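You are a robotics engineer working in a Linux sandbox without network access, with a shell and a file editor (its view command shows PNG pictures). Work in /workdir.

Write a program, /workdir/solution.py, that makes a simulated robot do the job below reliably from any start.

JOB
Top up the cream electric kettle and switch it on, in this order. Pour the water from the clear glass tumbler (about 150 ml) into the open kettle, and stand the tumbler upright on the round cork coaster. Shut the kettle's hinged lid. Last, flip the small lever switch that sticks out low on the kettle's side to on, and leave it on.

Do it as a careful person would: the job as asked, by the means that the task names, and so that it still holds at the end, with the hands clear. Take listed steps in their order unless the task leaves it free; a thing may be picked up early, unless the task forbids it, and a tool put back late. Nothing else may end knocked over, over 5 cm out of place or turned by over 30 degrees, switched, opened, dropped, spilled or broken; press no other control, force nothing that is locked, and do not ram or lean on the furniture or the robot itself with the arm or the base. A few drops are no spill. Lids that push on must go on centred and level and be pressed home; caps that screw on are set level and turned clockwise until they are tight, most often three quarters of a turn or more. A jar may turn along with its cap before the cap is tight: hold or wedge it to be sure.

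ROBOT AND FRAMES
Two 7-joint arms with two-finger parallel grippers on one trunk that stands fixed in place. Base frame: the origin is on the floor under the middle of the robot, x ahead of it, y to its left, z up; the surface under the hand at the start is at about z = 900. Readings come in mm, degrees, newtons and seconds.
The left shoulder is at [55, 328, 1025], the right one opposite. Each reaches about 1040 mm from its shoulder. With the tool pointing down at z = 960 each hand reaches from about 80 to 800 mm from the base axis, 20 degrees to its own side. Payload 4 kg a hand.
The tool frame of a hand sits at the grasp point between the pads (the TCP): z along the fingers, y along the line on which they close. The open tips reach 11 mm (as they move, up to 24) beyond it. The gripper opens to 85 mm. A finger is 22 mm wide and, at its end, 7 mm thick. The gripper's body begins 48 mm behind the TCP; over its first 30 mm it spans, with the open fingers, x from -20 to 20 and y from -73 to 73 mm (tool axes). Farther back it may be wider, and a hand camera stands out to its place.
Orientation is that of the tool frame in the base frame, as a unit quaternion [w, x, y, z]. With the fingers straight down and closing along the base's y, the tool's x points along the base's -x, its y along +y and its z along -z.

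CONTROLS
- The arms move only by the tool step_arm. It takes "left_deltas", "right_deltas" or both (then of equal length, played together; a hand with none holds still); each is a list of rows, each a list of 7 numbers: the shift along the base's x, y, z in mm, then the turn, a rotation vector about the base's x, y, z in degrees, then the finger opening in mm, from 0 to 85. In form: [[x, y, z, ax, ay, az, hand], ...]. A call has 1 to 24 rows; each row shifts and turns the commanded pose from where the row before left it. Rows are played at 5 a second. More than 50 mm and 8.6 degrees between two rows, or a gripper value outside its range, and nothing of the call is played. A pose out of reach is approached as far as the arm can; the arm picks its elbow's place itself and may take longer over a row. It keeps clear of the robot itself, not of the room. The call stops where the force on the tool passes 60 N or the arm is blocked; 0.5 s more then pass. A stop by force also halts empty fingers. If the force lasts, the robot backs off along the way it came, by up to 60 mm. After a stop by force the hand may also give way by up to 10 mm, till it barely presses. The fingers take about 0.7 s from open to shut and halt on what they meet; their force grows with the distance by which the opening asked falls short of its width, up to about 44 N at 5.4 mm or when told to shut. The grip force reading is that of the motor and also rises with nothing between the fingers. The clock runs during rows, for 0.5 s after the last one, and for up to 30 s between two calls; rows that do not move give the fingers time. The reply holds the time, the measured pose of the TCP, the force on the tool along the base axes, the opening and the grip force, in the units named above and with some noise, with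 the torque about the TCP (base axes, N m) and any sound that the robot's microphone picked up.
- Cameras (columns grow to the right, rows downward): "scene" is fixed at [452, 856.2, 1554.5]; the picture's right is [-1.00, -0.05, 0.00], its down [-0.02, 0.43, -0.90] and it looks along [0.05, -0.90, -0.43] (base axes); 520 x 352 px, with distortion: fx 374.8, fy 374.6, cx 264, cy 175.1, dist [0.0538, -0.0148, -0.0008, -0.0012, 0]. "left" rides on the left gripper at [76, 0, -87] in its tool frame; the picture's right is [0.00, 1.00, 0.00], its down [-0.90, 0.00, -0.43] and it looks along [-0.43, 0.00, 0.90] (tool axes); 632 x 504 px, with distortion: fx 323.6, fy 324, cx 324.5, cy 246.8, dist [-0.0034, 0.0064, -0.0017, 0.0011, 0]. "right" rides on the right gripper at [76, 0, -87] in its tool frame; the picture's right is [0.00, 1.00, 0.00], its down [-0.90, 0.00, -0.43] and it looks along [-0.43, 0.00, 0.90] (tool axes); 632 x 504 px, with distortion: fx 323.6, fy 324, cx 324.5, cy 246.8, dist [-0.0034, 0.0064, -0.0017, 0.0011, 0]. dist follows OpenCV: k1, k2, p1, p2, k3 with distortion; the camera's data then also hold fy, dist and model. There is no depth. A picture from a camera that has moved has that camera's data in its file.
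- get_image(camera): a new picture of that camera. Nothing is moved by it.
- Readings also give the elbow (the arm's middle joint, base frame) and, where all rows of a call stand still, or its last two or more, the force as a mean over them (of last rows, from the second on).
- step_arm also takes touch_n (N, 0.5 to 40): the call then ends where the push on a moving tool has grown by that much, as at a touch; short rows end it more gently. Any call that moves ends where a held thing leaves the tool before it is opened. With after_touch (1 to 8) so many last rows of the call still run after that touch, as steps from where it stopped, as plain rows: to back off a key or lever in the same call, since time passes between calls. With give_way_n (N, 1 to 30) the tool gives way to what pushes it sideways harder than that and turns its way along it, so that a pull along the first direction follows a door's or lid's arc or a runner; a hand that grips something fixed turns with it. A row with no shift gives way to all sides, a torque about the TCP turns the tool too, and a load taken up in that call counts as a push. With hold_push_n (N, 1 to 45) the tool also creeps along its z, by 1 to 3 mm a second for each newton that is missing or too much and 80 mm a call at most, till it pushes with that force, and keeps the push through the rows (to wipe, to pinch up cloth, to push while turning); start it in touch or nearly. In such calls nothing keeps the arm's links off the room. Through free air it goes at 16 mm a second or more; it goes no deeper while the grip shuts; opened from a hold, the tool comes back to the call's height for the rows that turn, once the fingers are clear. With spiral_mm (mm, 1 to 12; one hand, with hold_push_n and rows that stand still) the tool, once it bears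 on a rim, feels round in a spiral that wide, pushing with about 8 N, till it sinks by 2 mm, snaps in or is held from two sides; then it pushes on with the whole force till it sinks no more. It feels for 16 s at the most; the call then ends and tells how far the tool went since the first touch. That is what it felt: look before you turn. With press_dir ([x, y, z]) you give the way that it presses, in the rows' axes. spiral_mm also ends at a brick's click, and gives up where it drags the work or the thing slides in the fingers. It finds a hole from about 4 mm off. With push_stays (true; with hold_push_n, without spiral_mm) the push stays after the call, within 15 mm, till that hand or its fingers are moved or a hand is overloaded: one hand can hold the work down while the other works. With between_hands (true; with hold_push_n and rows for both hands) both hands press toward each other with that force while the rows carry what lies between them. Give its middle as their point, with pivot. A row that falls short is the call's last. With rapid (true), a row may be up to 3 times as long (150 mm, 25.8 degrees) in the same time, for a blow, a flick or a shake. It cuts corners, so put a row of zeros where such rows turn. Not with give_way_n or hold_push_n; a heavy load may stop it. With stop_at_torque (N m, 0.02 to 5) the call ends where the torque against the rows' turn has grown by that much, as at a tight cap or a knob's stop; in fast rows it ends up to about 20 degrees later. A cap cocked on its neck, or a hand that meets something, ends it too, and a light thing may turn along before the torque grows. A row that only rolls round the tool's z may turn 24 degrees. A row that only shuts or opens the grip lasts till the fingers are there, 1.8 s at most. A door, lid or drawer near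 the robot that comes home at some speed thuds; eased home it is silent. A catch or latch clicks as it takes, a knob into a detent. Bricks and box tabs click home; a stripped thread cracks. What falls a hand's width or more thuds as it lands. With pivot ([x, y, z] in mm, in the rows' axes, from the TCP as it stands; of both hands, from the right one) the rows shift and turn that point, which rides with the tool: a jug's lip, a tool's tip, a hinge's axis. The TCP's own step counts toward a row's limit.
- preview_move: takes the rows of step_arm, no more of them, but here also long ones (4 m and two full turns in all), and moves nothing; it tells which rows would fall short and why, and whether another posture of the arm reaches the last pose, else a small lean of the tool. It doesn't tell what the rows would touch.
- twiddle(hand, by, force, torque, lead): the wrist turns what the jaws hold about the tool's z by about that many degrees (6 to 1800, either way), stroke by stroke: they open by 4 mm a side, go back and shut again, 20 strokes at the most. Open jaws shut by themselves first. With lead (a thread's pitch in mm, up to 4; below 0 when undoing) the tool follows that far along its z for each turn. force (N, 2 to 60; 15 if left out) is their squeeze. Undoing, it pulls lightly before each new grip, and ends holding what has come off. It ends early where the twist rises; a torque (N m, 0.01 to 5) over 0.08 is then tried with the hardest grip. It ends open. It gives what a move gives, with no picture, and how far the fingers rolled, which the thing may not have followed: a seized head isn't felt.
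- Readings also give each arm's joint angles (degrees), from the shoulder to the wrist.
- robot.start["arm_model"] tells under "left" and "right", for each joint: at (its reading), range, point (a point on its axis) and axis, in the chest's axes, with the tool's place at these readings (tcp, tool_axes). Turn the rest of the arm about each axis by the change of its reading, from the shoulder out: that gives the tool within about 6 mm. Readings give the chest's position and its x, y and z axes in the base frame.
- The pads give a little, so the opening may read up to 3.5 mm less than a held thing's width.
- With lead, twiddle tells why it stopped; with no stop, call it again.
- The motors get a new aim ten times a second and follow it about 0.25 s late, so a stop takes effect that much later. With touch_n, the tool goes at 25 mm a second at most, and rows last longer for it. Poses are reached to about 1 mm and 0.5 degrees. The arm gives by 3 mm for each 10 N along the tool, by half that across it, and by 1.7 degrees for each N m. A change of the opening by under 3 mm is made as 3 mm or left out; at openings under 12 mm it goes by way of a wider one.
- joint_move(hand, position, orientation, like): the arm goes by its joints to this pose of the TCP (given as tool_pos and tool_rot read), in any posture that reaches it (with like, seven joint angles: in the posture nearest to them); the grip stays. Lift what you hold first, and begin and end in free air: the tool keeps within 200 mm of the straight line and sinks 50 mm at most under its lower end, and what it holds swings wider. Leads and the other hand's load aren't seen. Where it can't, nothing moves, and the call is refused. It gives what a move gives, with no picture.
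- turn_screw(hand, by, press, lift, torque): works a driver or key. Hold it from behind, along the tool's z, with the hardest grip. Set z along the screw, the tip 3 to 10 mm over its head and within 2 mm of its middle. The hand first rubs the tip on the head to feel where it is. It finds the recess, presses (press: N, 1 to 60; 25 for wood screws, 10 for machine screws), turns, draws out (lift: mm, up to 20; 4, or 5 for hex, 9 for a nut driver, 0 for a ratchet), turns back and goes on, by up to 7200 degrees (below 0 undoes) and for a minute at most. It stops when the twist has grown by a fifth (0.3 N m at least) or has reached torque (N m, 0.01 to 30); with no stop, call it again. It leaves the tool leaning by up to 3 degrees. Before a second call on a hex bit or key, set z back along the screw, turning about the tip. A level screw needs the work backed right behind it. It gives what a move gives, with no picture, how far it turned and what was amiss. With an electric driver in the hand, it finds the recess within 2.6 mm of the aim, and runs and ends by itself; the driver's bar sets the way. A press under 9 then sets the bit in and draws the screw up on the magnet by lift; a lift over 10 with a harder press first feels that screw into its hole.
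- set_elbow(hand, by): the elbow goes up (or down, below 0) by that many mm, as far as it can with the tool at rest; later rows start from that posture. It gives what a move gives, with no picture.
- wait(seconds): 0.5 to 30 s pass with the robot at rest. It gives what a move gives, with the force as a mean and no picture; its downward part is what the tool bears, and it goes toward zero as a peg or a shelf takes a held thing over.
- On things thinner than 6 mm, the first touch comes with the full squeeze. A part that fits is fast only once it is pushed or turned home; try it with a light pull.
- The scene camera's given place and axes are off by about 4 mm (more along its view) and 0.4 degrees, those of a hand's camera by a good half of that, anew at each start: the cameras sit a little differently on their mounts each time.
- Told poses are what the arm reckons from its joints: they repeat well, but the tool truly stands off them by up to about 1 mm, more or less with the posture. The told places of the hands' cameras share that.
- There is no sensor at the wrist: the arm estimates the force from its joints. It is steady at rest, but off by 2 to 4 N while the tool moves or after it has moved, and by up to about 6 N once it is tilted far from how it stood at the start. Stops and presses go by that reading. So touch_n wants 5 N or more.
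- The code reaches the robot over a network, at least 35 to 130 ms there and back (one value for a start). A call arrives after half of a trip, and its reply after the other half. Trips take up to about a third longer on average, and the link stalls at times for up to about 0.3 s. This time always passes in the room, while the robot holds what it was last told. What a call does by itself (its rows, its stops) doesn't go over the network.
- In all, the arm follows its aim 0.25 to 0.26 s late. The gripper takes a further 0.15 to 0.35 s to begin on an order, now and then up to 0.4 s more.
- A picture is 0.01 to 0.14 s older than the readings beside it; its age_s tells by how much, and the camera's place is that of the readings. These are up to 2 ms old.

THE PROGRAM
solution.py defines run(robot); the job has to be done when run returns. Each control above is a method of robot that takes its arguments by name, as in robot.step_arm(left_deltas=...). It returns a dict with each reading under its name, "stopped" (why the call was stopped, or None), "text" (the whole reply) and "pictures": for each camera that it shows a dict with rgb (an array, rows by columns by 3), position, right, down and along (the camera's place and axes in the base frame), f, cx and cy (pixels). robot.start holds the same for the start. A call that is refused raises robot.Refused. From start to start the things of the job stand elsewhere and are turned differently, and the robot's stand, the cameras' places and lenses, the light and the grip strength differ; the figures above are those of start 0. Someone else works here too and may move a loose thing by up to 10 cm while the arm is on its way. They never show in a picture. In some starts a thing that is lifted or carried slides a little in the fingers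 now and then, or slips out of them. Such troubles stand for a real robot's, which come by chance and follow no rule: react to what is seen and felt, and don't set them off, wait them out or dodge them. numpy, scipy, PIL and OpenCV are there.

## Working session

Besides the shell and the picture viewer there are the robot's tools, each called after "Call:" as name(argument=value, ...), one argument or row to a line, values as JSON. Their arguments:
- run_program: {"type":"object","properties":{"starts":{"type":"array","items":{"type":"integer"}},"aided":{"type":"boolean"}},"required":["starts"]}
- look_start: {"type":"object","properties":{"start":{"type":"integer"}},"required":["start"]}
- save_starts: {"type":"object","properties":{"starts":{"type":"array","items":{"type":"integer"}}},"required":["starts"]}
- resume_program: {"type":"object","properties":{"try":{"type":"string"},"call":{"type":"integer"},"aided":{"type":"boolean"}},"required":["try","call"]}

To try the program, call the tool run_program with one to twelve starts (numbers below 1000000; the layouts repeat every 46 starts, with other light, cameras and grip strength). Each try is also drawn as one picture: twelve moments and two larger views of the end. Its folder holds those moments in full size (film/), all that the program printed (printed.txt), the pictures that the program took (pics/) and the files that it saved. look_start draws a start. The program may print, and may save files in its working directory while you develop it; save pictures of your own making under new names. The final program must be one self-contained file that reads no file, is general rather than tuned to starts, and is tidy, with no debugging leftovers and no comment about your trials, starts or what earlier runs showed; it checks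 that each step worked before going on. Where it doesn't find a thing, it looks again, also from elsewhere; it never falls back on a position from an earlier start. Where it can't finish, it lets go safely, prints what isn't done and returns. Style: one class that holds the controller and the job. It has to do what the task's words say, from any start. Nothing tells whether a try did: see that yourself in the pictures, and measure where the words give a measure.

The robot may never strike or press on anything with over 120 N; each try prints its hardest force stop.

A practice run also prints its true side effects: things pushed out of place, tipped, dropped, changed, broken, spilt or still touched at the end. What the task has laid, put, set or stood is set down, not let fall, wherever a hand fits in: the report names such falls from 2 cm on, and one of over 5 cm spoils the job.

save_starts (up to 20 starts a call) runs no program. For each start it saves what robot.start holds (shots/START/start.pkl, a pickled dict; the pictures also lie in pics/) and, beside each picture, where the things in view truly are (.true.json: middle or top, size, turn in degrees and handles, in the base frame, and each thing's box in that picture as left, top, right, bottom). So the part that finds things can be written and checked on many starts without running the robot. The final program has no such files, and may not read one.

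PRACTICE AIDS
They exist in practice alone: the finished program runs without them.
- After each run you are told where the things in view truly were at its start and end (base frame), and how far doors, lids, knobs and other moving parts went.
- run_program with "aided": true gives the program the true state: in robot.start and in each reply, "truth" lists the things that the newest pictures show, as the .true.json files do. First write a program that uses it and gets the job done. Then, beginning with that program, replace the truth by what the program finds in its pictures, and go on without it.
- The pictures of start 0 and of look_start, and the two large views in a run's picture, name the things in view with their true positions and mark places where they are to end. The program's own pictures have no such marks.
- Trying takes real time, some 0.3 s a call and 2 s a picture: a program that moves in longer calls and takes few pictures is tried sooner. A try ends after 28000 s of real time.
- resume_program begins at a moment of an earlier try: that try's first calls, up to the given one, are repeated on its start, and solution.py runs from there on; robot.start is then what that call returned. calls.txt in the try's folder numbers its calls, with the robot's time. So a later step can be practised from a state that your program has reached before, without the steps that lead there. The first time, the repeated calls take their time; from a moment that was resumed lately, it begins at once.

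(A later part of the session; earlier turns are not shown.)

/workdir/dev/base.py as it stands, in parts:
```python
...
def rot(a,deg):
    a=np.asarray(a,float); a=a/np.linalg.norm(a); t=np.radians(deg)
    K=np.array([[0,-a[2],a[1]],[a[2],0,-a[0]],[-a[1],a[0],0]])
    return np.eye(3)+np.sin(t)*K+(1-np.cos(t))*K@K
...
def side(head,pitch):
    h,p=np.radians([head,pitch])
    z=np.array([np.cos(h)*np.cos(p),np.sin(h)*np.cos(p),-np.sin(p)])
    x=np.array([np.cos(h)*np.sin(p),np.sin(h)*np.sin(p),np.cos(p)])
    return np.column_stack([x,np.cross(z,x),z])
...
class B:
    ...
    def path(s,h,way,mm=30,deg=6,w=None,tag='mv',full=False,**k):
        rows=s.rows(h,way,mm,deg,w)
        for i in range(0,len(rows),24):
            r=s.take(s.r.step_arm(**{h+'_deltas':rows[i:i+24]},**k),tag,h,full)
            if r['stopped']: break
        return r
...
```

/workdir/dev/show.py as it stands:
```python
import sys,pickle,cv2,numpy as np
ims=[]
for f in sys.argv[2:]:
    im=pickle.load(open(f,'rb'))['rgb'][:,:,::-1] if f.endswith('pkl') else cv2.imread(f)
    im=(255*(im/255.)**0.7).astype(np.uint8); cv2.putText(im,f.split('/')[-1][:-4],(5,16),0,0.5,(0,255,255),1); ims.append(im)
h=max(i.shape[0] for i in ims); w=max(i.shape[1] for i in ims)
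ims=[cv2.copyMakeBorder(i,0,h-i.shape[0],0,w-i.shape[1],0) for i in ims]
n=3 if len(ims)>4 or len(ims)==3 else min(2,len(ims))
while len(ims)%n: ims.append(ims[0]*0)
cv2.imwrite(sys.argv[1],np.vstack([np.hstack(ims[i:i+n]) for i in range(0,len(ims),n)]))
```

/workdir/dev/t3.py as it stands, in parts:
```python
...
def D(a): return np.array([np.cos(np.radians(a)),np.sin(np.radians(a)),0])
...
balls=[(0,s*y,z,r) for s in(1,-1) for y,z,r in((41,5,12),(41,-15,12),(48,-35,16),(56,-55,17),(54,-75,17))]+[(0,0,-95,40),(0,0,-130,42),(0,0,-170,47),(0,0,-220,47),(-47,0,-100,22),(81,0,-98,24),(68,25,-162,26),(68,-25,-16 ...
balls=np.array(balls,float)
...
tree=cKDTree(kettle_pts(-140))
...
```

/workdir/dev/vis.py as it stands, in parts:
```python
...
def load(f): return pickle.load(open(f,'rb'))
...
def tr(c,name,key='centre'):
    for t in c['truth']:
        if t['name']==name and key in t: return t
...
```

View /workdir/dev/m1.png

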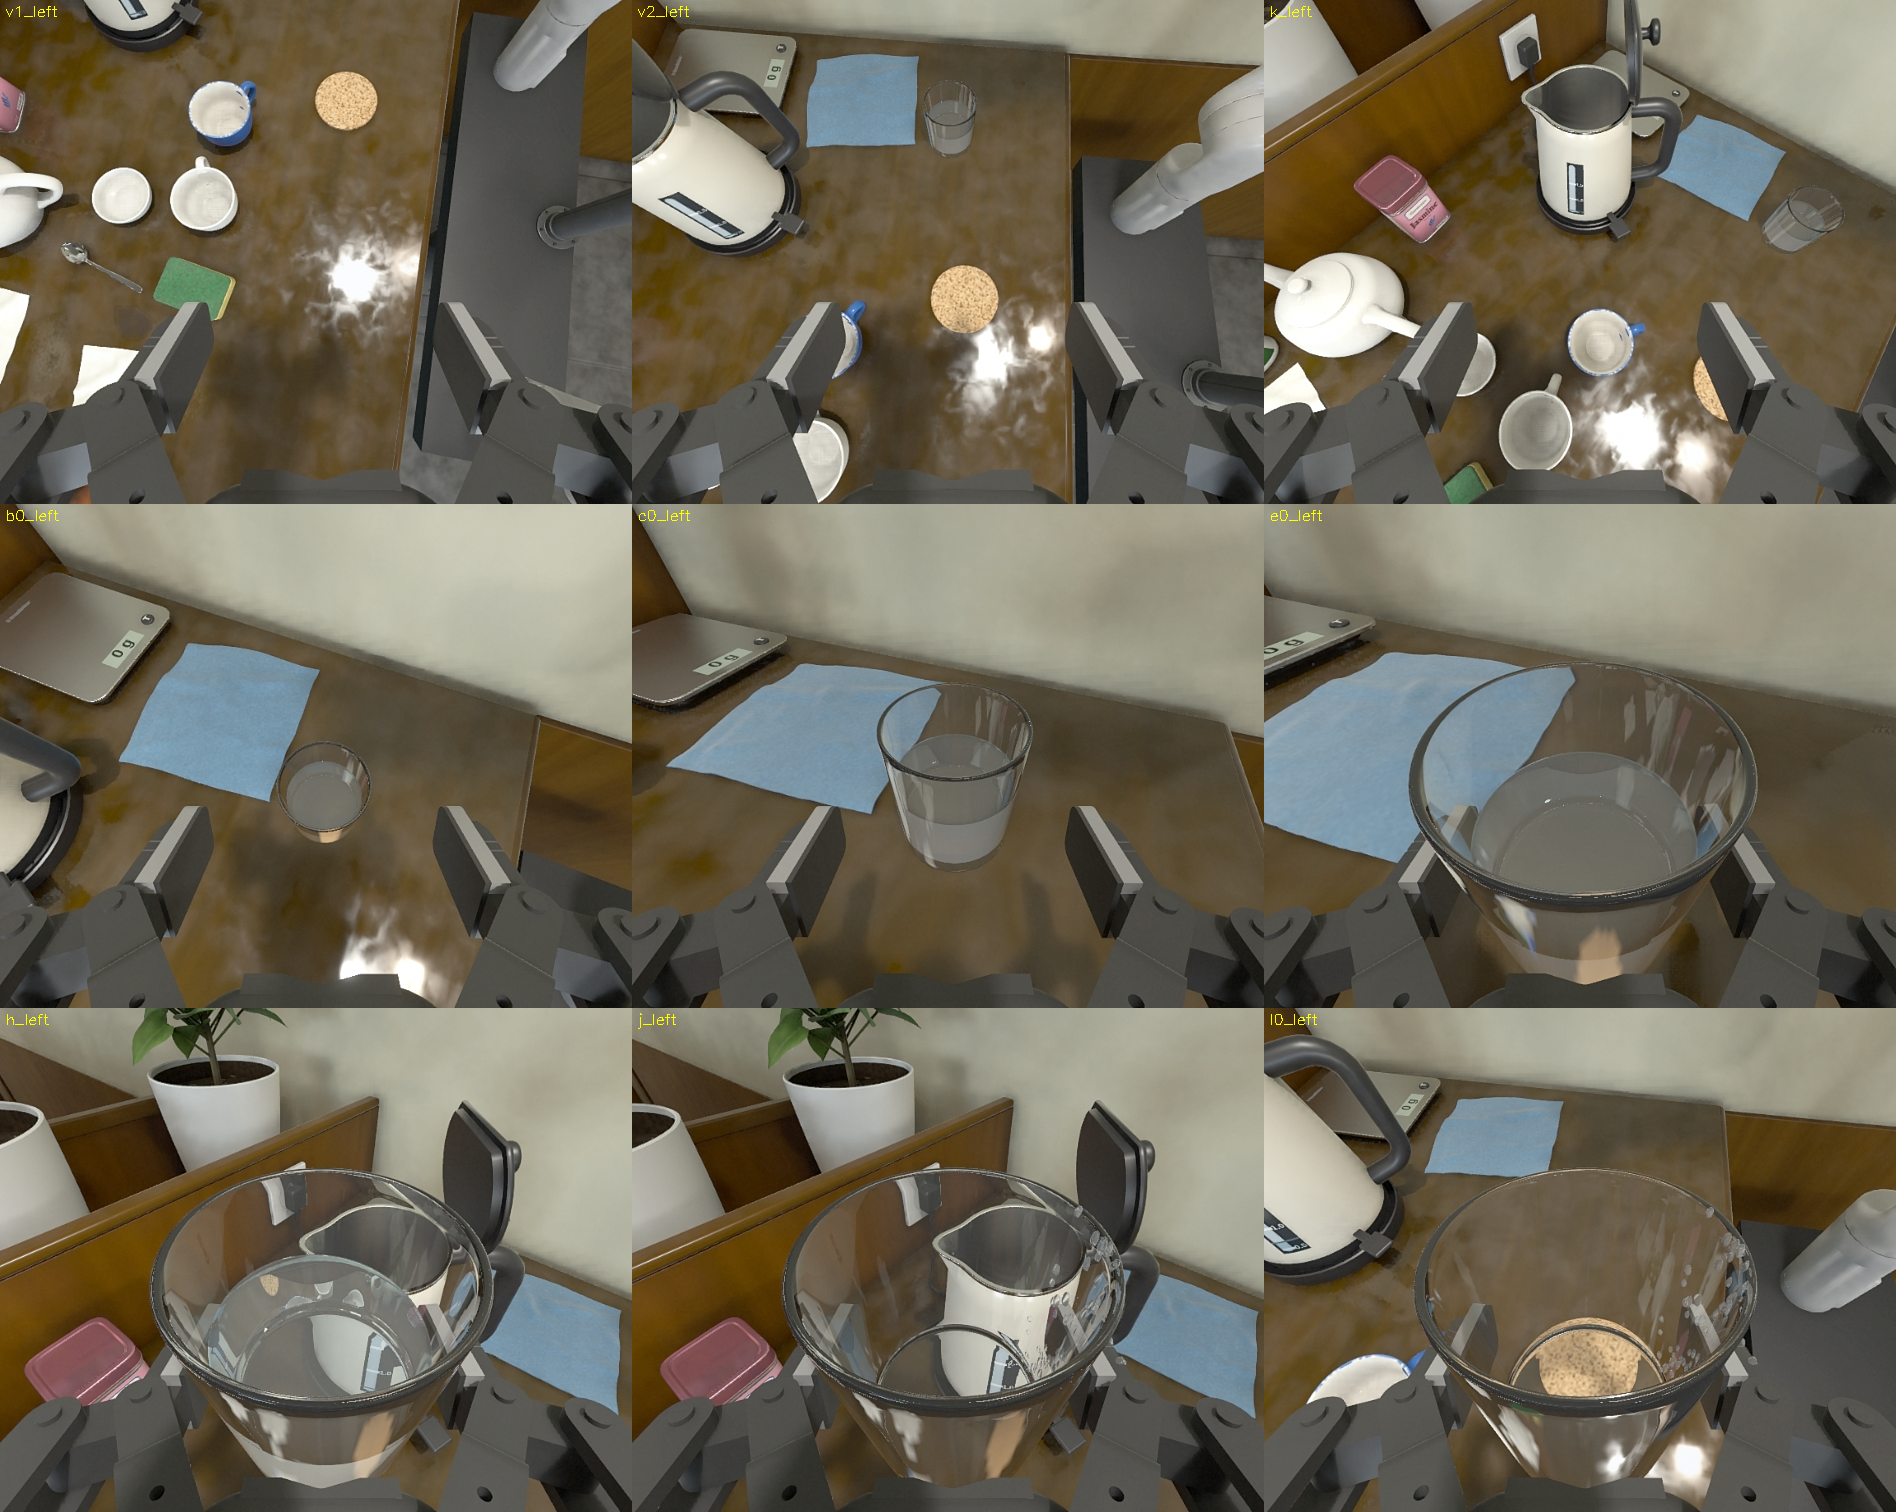

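View /workdir/start0/pics/000_scene.png

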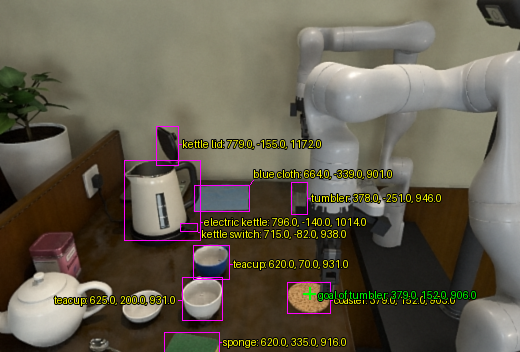

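```bash
cd /workdir; python3 dev/show.py dev/m1.png runs/007_start33/{m0,n,o,s,t,v,i,p79,p118}_left.pkl; head -20 runs/007_start33/calls.txt | cut -c1-150; python3 - <<'E'
import pickle,sys
sys.path.insert(0,'dev')
from vis import *
for s in (33,7,4,20):
    a=load(f'runs/007_start{s}/k_left.pkl'); b=load(f'runs/007_start{s}/v_left.pkl')
    print(tr(a,'electric kettle'),tr(b,'electric kettle')['centre'])
print([ (t['name'],list(t.keys())) for t in a['truth']])
st=load('shots/0/start.pkl'); print(st['arm_model']['left']); print(st['arm_model']['right']['range'])
E
```

```text
1 9.5 s joint_move
2 23.4 s joint_move
3 23.5 s get_image
4 26.3 s step_arm
5 26.3 s get_image
6 28.7 s step_arm
7 28.8 s get_image
8 31.2 s step_arm
9 31.2 s get_image
10 34.0 s step_arm
11 34.0 s get_image
12 38.3 s step_arm
13 38.4 s get_image
14 40.0 s step_arm
15 40.0 s get_image
16 41.2 s step_arm
17 42.8 s step_arm
18 42.9 s get_image
19 47.7 s step_arm
20 47.7 s get_image
{'name': 'electric kettle', 'centre': [746.0, -240.0, 1014.0], 'size': [219.0, 156.0, 196.0], 'yaw': -140.0, 'tilt': 0, 'foot_top_z': [916.0, 1112.0], 'handles': [[674.0, -300.0, 1029.0]]} [746.0, -240.0, 1014.0]
{'name': 'electric kettle', 'centre': [746.0, -140.0, 1014.0], 'size': [219.0, 156.0, 196.0], 'yaw': -140.0, 'tilt': 0, 'foot_top_z': [916.0, 1112.0], 'handles': [[674.0, -200.0, 1029.0]]} [746.0, -140.0, 1014.0]
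{'name': 'electric kettle', 'centre': [746.0, -140.0, 1014.0], 'size': [219.0, 156.0, 196.0], 'yaw': -140.0, 'tilt': 0, 'foot_top_z': [916.0, 1112.0], 'handles': [[674.0, -200.0, 1029.0]]} [746.0, -140.0, 1014.0]
{'name': 'electric kettle', 'centre': [796.0, -190.0, 1014.0], 'size': [219.0, 156.0, 196.0], 'yaw': -140.0, 'tilt': 0, 'foot_top_z': [916.0, 1112.0], 'handles': [[724.0, -250.0, 1029.0]]} [796.0, -190.0, 1014.0]
[('tumbler', ['name', 'centre', 'size', 'yaw', 'tilt', 'foot_top_z']), ('electric kettle', ['name', 'centre', 'size', 'yaw', 'tilt', 'foot_top_z', 'handles']), ('coaster', ['name', 'top', 'size', 'yaw']), ('kettle lid', ['name', 'centre', 'handles', 'moves', 'axis', 'pivot', 'now', 'shut_open']), ('kettle switch', ['name', 'centre', 'handles', 'moves', 'axis', 'pivot', 'now', 'shut_open']), ('teacup', ['name', 'centre', 'size', 'yaw', 'tilt', 'foot_top_z', 'handles']), ('teacup', ['name', 'centre', 'size', 'yaw', 'tilt', 'foot_top_z', 'handles']), ('coaster', ['name', 'centre', 'size', 'yaw', 'tilt', 'foot_top_z']), ('dip dish', ['name', 'centre', 'size', 'yaw', 'tilt', 'foot_top_z'])]
{'at': [-108.31, -19.62, -78.28, 89.92, -19.29, 93.91, -150.55], 'range': [[-175.0, 175.0], [-126.0, 126.0], [-175.0, 175.0], [2.0, 145.0], [-175.0, 175.0], [-117.0, 117.0], [-175.0, 175.0]], 'point': [[60.0, 330.0, -128.4], [54.9, 328.3, 0.0], [71.0, 259.2, 198.2], [96.3, 187.0, 394.2], [280.6, 283.7, 406.6], [372.9, 335.3, 414.0], [373.2, 335.1, 246.5]], 'axis': [[0.0, 0.0, -1.0], [-0.9494, -0.3142, 0.0], [0.1055, -0.3188, 0.9419], [-0.4825, 0.8118, 0.3288], [0.8697, 0.4888, 0.0694], [-0.4899, 0.8718, -0.0009], [0.0015, -0.0002, -1.0]], 'slides': [False, False, False, False, False, False, False], 'tcp': [373.4, 335.1, 104.5], 'tool_axes': [[-1.0, 0.002, -0.0015], [0.002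, 1.0, -0.0002], [0.0015, -0.0002, -1.0]]}
[[-175.0, 175.0], [-126.0, 126.0], [-175.0, 175.0], [2.0, 145.0], [-175.0, 175.0], [-117.0, 117.0], [-175.0, 175.0]]
```

View /workdir/dev/m1.png

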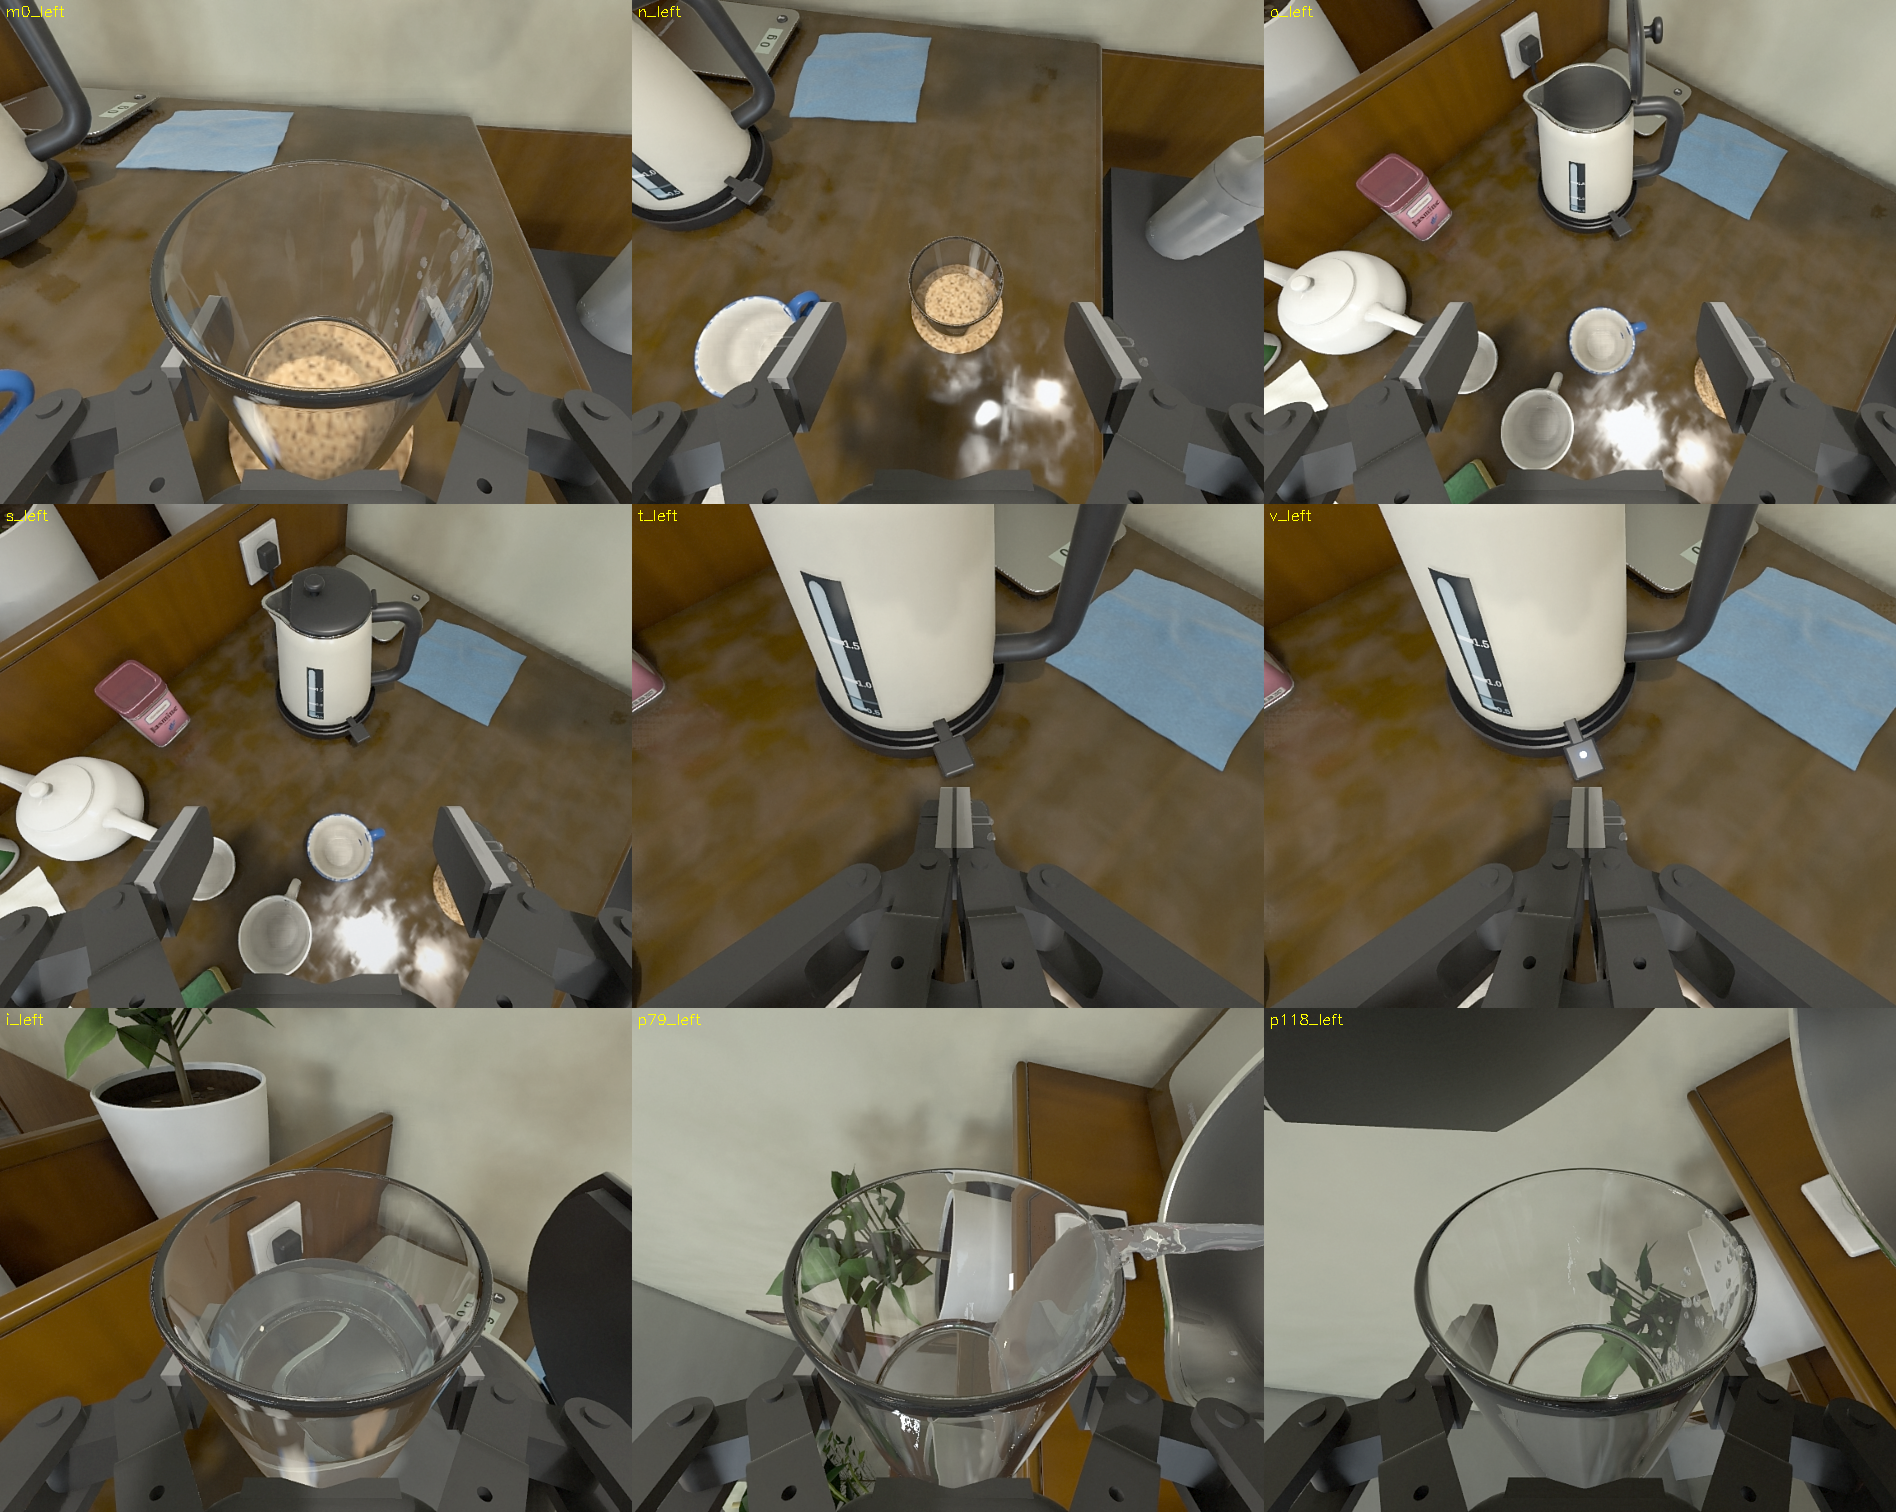

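```bash
cd /workdir; df -h . | tail -1; for s in 33 7 13; do echo == $s; grep -v tumbler runs/007_start$s/printed.txt | cut -c1-230 | tail -26 | sed 's/ q \[[^]]*\]//; s/ el \[[^]]*\]//' | cut -c1-140 | tail -22; done
```

```text
/dev/vda        252G  1.8G   80G   3% /
== 33
mv t 76.8 p [394.5, -50.6, 1133.5] F [1.4, 2.2, -2.6] w 75.6 26.9  
mv t 78.8 p [400.1, -90.7, 992.7] F [2.5, 0.8, -2.4] w 75.6 27.3  
mv t 80.3 p [404.1, -99.3, 956.1] F [1.1, 1.7, -1.9] w 75.6 27.4  
mv t 82.4 p [403.8, -99.6, 949.5] F [1.3, 1.8, -0.4] w 75.6 27.7 stopped in row 8 (left hand): the force on the tool changed by as much as w
mv t 83.6 p [403.8, -99.5, 949.5] F [1.0, 1.6, -0.5] w 84.8 0.0  
mv t 88.0 p [391.3, -29.8, 1139.0] F [-0.3, 1.2, -3.5] w 84.8 0.1  
mv t 90.1 p [560.2, 29.5, 1290.7] F [-0.4, 0.4, -0.1] w 84.8 0.1  
mv t 93.5 p [669.0, -246.8, 1211.4] F [-0.6, 1.9, 0.5] w 0.0 22.5  
lid t 97.3 p [717.6, -205.9, 1211.7] F [0.1, 2.7, 0.9] w 0.0 22.4  click
     lid -0.0
lid t 99.1 p [760.7, -169.0, 1150.2] F [0.0, 1.8, 0.5] w 0.0 22.9  
mv t 101.6 p [760.7, -169.2, 1142.4] F [0.4, 3.8, 2.5] w 0.0 23.3 stopped in row 9 (left hand): the force on the tool changed by as much as 
     lid -0.0
mv t 103.0 p [736.7, -145.2, 1212.5] F [-0.8, 1.4, 0.2] w 0.0 22.9  
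mv t 105.7 p [561.8, 29.2, 1289.8] F [0.2, 1.2, 0.5] w 85.2 0.0  
mv t 108.7 p [602.1, -127.1, 1053.3] F [0.0, 2.5, 0.1] w 0.0 22.4  
mv t 110.6 p [654.0, -173.2, 975.4] F [-1.3, 2.1, 0.4] w 0.0 22.8  
sw t 113.1 p [653.7, -172.7, 955.7] F [0.0, 0.4, 2.9] w 0.0 23.4  click
     sw 14.0
mv t 115.9 p [601.9, -128.0, 1051.7] F [1.0, 2.0, 0.5] w 0.0 22.2  
mv t 118.1 p [500.4, 60.0, 1250.2] F [0.8, 2.1, -0.2] w 0.0 23.4  
                                                                                                                                            
== 7
mv t 72.6 p [333.3, -26.5, 1133.2] F [-0.1, -1.1, -3.2] w 75.2 36.8  
mv t 74.6 p [327.7, -66.8, 991.6] F [1.1, -1.4, -2.8] w 74.9 35.9  
mv t 76.2 p [326.6, -73.9, 955.9] F [0.8, -0.6, -3.9] w 74.9 36.3  
mv t 78.2 p [326.6, -73.9, 948.5] F [0.4, 0.1, -1.7] w 74.9 35.9 stopped in row 7 (left hand): the force on the tool changed by as much as w
mv t 79.5 p [326.6, -73.9, 948.5] F [0.7, 0.1, -0.9] w 85.0 0.1  
mv t 83.5 p [336.6, -4.8, 1138.5] F [1.3, -0.6, -0.6] w 85.0 0.0  
mv t 85.7 p [560.2, 30.7, 1289.6] F [-1.6, 0.0, -1.7] w 85.0 0.1  
mv t 89.3 p [668.8, -146.4, 1212.5] F [0.2, 0.6, -1.0] w 0.0 32.5  
lid t 93.9 p [717.2, -106.8, 1210.7] F [0.5, -0.4, -0.9] w 0.0 32.5  click
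     lid -0.0
lid t 95.7 p [761.8, -68.9, 1150.3] F [-0.1, 0.0, -1.3] w 0.0 32.2  
mv t 98.2 p [760.6, -69.5, 1141.9] F [0.2, 0.4, 1.0] w 0.0 32.5 stopped in row 9 (left hand): the force on the tool changed by as much as wa
     lid -0.0
mv t 99.5 p [737.2, -45.6, 1212.3] F [-0.7, 0.6, -2.0] w 0.0 32.1  
mv t 101.3 p [559.3, 30.5, 1290.3] F [0.5, -0.6, -1.3] w 85.0 0.1  
mv t 103.5 p [602.6, -27.5, 1052.8] F [-0.2, 1.3, 0.0] w 0.0 32.1  
mv t 105.5 p [654.2, -74.7, 974.6] F [-1.1, -0.6, -1.3] w 0.0 32.2  
sw t 108.1 p [653.9, -73.4, 956.5] F [0.6, 1.2, 0.8] w 0.0 32.0  click
     sw 14.0
mv t 110.3 p [603.0, -27.1, 1052.7] F [0.2, -1.1, -1.3] w 0.0 32.1  
mv t 112.3 p [499.8, 59.7, 1249.8] F [0.4, -0.5, -1.6] w 0.0 32.3  
                                                                                                                                            
== 13
mv t 112.9 p [300.2, 93.5, 1447.6] F [-0.4, -0.6, -0.4] w 85.3 0.1  
mv t 118.6 p [98.2, 223.4, 1458.9] F [0.4, 0.6, 1.1] w 85.3 0.1  
mv t 120.4 p [47.6, 256.3, 1462.5] F [1.2, -0.7, 3.0] w 85.3 0.0  
mv t 122.8 p [49.2, 254.1, 1445.5] F [0.6, 0.3, 2.0] w 85.3 0.0  
mv t 123.5 p [49.2, 254.1, 1445.5] F [0.5, 0.5, 1.9] w 85.3 0.1  
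mv t 126.8 p [70.2, 321.5, 1540.9] F [-0.7, 0.0, -0.2] w 85.3 0.0  
mv t 131.2 p [559.8, 30.8, 1290.9] F [-0.8, -1.1, -1.4] w 85.3 0.0  
mv t 134.7 p [669.0, -146.8, 1210.6] F [-0.3, -1.5, 0.3] w 0.0 25.5  
lid t 138.5 p [718.4, -105.8, 1211.5] F [-2.6, -2.9, -0.1] w 0.0 25.7  click
     lid -0.0
lid t 140.3 p [760.6, -69.9, 1149.3] F [-0.2, -1.4, 1.6] w 0.0 25.6  
mv t 142.8 p [760.6, -69.4, 1141.7] F [0.5, -0.5, 3.2] w 0.0 25.6 stopped in row 10 (left hand): the force on the tool changed by as much as
     lid -0.0
mv t 144.1 p [736.7, -45.4, 1212.5] F [-0.2, -0.3, 0.4] w 0.0 25.8  
mv t 145.9 p [559.6, 29.3, 1289.6] F [-0.8, -2.1, -1.8] w 85.3 0.1  
mv t 148.1 p [602.5, -26.1, 1052.0] F [-2.6, -1.6, -0.9] w 0.0 25.4  
mv t 150.2 p [653.6, -74.2, 974.7] F [-2.1, 0.0, 1.2] w 0.0 25.0  
sw t 152.4 p [654.0, -74.1, 969.1] F [1.4, -0.9, 1.4] w 0.0 25.2 stopped in row 8 (left hand): the force on the tool changed by as much as w
     sw 0.0
mv t 154.2 p [601.6, -26.8, 1052.6] F [-0.2, 0.4, 0.3] w 0.0 25.4  
mv t 156.1 p [500.7, 59.6, 1250.0] F [0.3, -0.4, 0.8] w 0.0 25.5  
                                                                                                                                            
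```

```bash
cd /workdir; cat dev/t3.py dev/t4.py; grep -n "pour\|tumbler" runs/004_start3/printed.txt | cut -c1-200 | sed -n 8,24p
```

```text
import sys; sys.path.insert(0,'dev')
from kin import *
np.set_printoptions(precision=0,suppress=True,linewidth=200)
def D(a): return np.array([np.cos(np.radians(a)),np.sin(np.radians(a)),0])
Z=np.array([0,0,1.])
balls=[(0,s*y,z,r) for s in(1,-1) for y,z,r in((41,5,12),(41,-15,12),(48,-35,16),(56,-55,17),(54,-75,17))]+[(0,0,-95,40),(0,0,-130,42),(0,0,-170,47),(0,0,-220,47),(-47,0,-100,22),(81,0,-98,24),(68,25,-162,26),(68,-25,-162,26)]
balls=np.array(balls,float)
def kettle_pts(yaw):
    u=D(yaw+180); v=np.cross(Z,u); P=[]
    for z in range(1000,1113,14):
        for a in range(0,360,8): P.append(D(a)*(60.5+(1112-z)*0.096)+Z*z)
    P+=[u*r+v*w+Z*1112 for r,w in((83,0),(72,12),(72,-12))]
    w=u*np.cos(np.radians(82))+Z*np.sin(np.radians(82)); n=np.cross(v,w)
    for a in np.arange(0,109,6):
        for b in np.arange(-60,61,6):
            if (a-62)**2+b*b<61**2:
                for t in (-5,7): P.append(-62*u+1115*Z+w*a+v*b+n*t)
    return np.array(P)
from scipy.spatial import cKDTree
tree=cKDTree(kettle_pts(-140))
S=np.array([55,328,1025.])
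def evalp(K,psi,delta,phi,above,Hf,rho=20,lat=8,verbose=False):
    out=[]
    for th in (0,30,45,60,75,90,105,118):
        Rt=rot(np.cross(Z,D(psi)),th); R=Rt@side(psi+delta,phi); a=Rt@Z
        L=-D(psi)*rho+D(psi-90)*lat+Z*(1112+Hf(th))
        rim=L-Rt@D(psi)*39; tcp=rim-a*above
        c=tcp+balls[:,:3]@R.T; cg=(tree.query(c)[0]-balls[:,3])
        T=np.array([rim-a*t+Rt@D(b)*(40-t*.06) for t in(0,23,46,69,92) for b in range(0,360,15)])
        ct=tree.query(T)[0].min(); wr=np.linalg.norm(tcp+K-310*R[:,2]-S)
        out.append((th,cg.min(),cg.argmin(),ct,wr))
    o=np.array(out)
    if verbose: print(o)
    return o[:,1].min(),o[:,3].min(),o[:,4].max()
Hf=lambda th: np.interp(th,[0,30,45,60,90,118],[112,100,86,70,48,40])
for phi in (12,20):
 for above in (52,25):
  print('phi',phi,'above',above)
  for psi in (-120,-135,-150,-165,-180):
    print('  psi',psi,' | '.join('d%d: %3.0f %3.0f %3.0f'%(d,*evalp(np.array([820,-170,0]),psi,d,phi,above,Hf)) for d in (80,90,100,110,120,130)))
evalp(np.array([820,-170,0]),-160,110,20,52,Hf,verbose=True)
exec(open('dev/t3.py').read().split('Hf=lambda')[0])
Hf=lambda th: np.interp(th,[0,30,45,60,90,118],[112,100,86,70,50,42])
def one(K,th,psi,delta,phi,above,rho=18,lat=6):
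    Rt=rot(np.cross(Z,D(psi)),th); R=Rt@side(psi+delta,phi); a=Rt@Z
    L=-D(psi)*rho+D(psi-90)*lat+Z*(1112+Hf(th))
    rim=L-Rt@D(psi)*39; tcp=rim-a*above
    c=tcp+balls[:,:3]@R.T; cg=(tree.query(c)[0]-balls[:,3])
    return cg.min(),np.linalg.norm(tcp+K-310*R[:,2]-S),cg.argmin()
for K in ([820,-170,0],[770,-220,0]):
 K=np.array(K)
 for phi,above in ((10,52),(15,52),(20,52),(20,25)):
  print(K,'phi',phi,'above',above)
  s=''
  for th in (0,45,60,75,90,105,118):
    best=max(((min(c,25)-max(0,w-712)*2-0.02*abs(d-90)-0.02*abs(p+140),p,d,c,w,i) for p in range(-190,-100,4) for d in range(50,130,4) for c,w,i in [one(K,th,p,d,phi,above)]))
    s+='  %d: psi %d d %d c %.0f(%d) w %.0f |'%(th,best[1],best[2],best[3],best[5],best[4])
  print(s)
```

```bash
cd /workdir; cat > dev/t9.py <<'E'
exec(open('dev/t3.py').read().split('def evalp')[0])
def one(th,above,lean=0,ahead=0,extra=0,back=0):
    psi=-140+np.interp(th,[55,90,118],[2,-20,-26])-extra*min(1,th/75); H=np.interp(th,[0,30,45,60,90,118],[112,100,86,70,50,42])
    Rt=rot(np.cross(Z,D(psi)),th); L=-D(psi)*(18+back)+D(psi-90)*6+Z*(1112+H)
    R=Rt@side(psi+88,17+lean); tcp=L-Rt@(D(psi)*39+Z*above+ahead*D(psi+88))
    c=tcp+balls[:,:3]@R.T; cg=(tree.query(c)[0]-balls[:,3])
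    return '%3.0f(%2d)w%3.0f'%(cg.min(),cg.argmin(),np.linalg.norm(tcp+[820,-220,0]-310*R[:,2]-S))
for above,lean,ahead in ((60,0,0),(48,0,0),(36,0,0),(24,0,0),(15,0,0),(48,10,0),(48,-10,0),(48,0,10),(48,0,-10)):
    print(above,lean,ahead,' '.join(one(th,above,lean,ahead) for th in (0,45,60,70,80,90,105,118)))
E
python3 dev/t9.py; grep "tumbler" runs/004_start3/printed.txt | cut -c1-110|head -20
```

```text
60 0 0  29( 3)w711  29( 3)w698  22( 3)w695  23( 3)w704  25( 3)w715  26( 3)w727  24(15)w727  26(15)w728
48 0 0  28( 3)w715  36( 3)w698  25( 3)w693  24( 3)w700  19(15)w708  20(15)w719  18(15)w718  22(15)w719
36 0 0  27( 3)w719  44( 3)w699  30( 3)w691  23(15)w696  16(15)w702  16(15)w710  15(15)w708  20(15)w709
24 0 0  28( 3)w724  39( 3)w699  32(15)w690  23(15)w692  15(15)w695  15(15)w702  16(15)w699  17( 3)w700
15 0 0  30( 3)w727  32( 3)w700  35(15)w689  26(15)w689  18(15)w691  17(15)w696  14( 3)w692  12( 3)w693
48 10 0  26( 3)w750  38( 0)w718  18(15)w704   9(15)w700   1(15)w698  -2(15)w698  -3(15)w692   2(15)w692
48 -10 0  29( 3)w689  31( 3)w690  23( 3)w694  24( 3)w712  25( 3)w731  26( 3)w750  31( 3)w753  35( 3)w755
48 0 10  30( 3)w707  38( 2)w690  29( 3)w685  28( 3)w692  27( 3)w701  27( 3)w712  27(15)w711  31(15)w713
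48 0 -10  28( 3)w724  36( 3)w707  24( 3)w702  18(15)w708  12(15)w716  11(15)w725   9(15)w724  13(15)w725
{'name': 'tumbler', 'centre': [305.0, -217.0, 946.0], 'size': [80.0, 78.0, 92.0], 'yaw': -121.0, 'tilt': 0, 'f
{'name': 'tumbler', 'centre': [305.0, -217.0, 947.0], 'size': [80.0, 78.0, 92.0], 'yaw': -121.0, 'tilt': 0, 'f
{'name': 'tumbler', 'centre': [305.0, -218.0, 1006.0], 'size': [80.0, 78.0, 92.0], 'yaw': -121.0, 'tilt': 0, '
{'name': 'tumbler', 'centre': [518.0, -89.0, 1124.0], 'size': [80.0, 78.0, 92.0], 'yaw': -84.0, 'tilt': 1, 'fo
{'name': 'tumbler', 'centre': [720.0, 10.0, 1174.0], 'size': [80.0, 78.0, 92.0], 'yaw': -71.0, 'tilt': 1, 'foo
```

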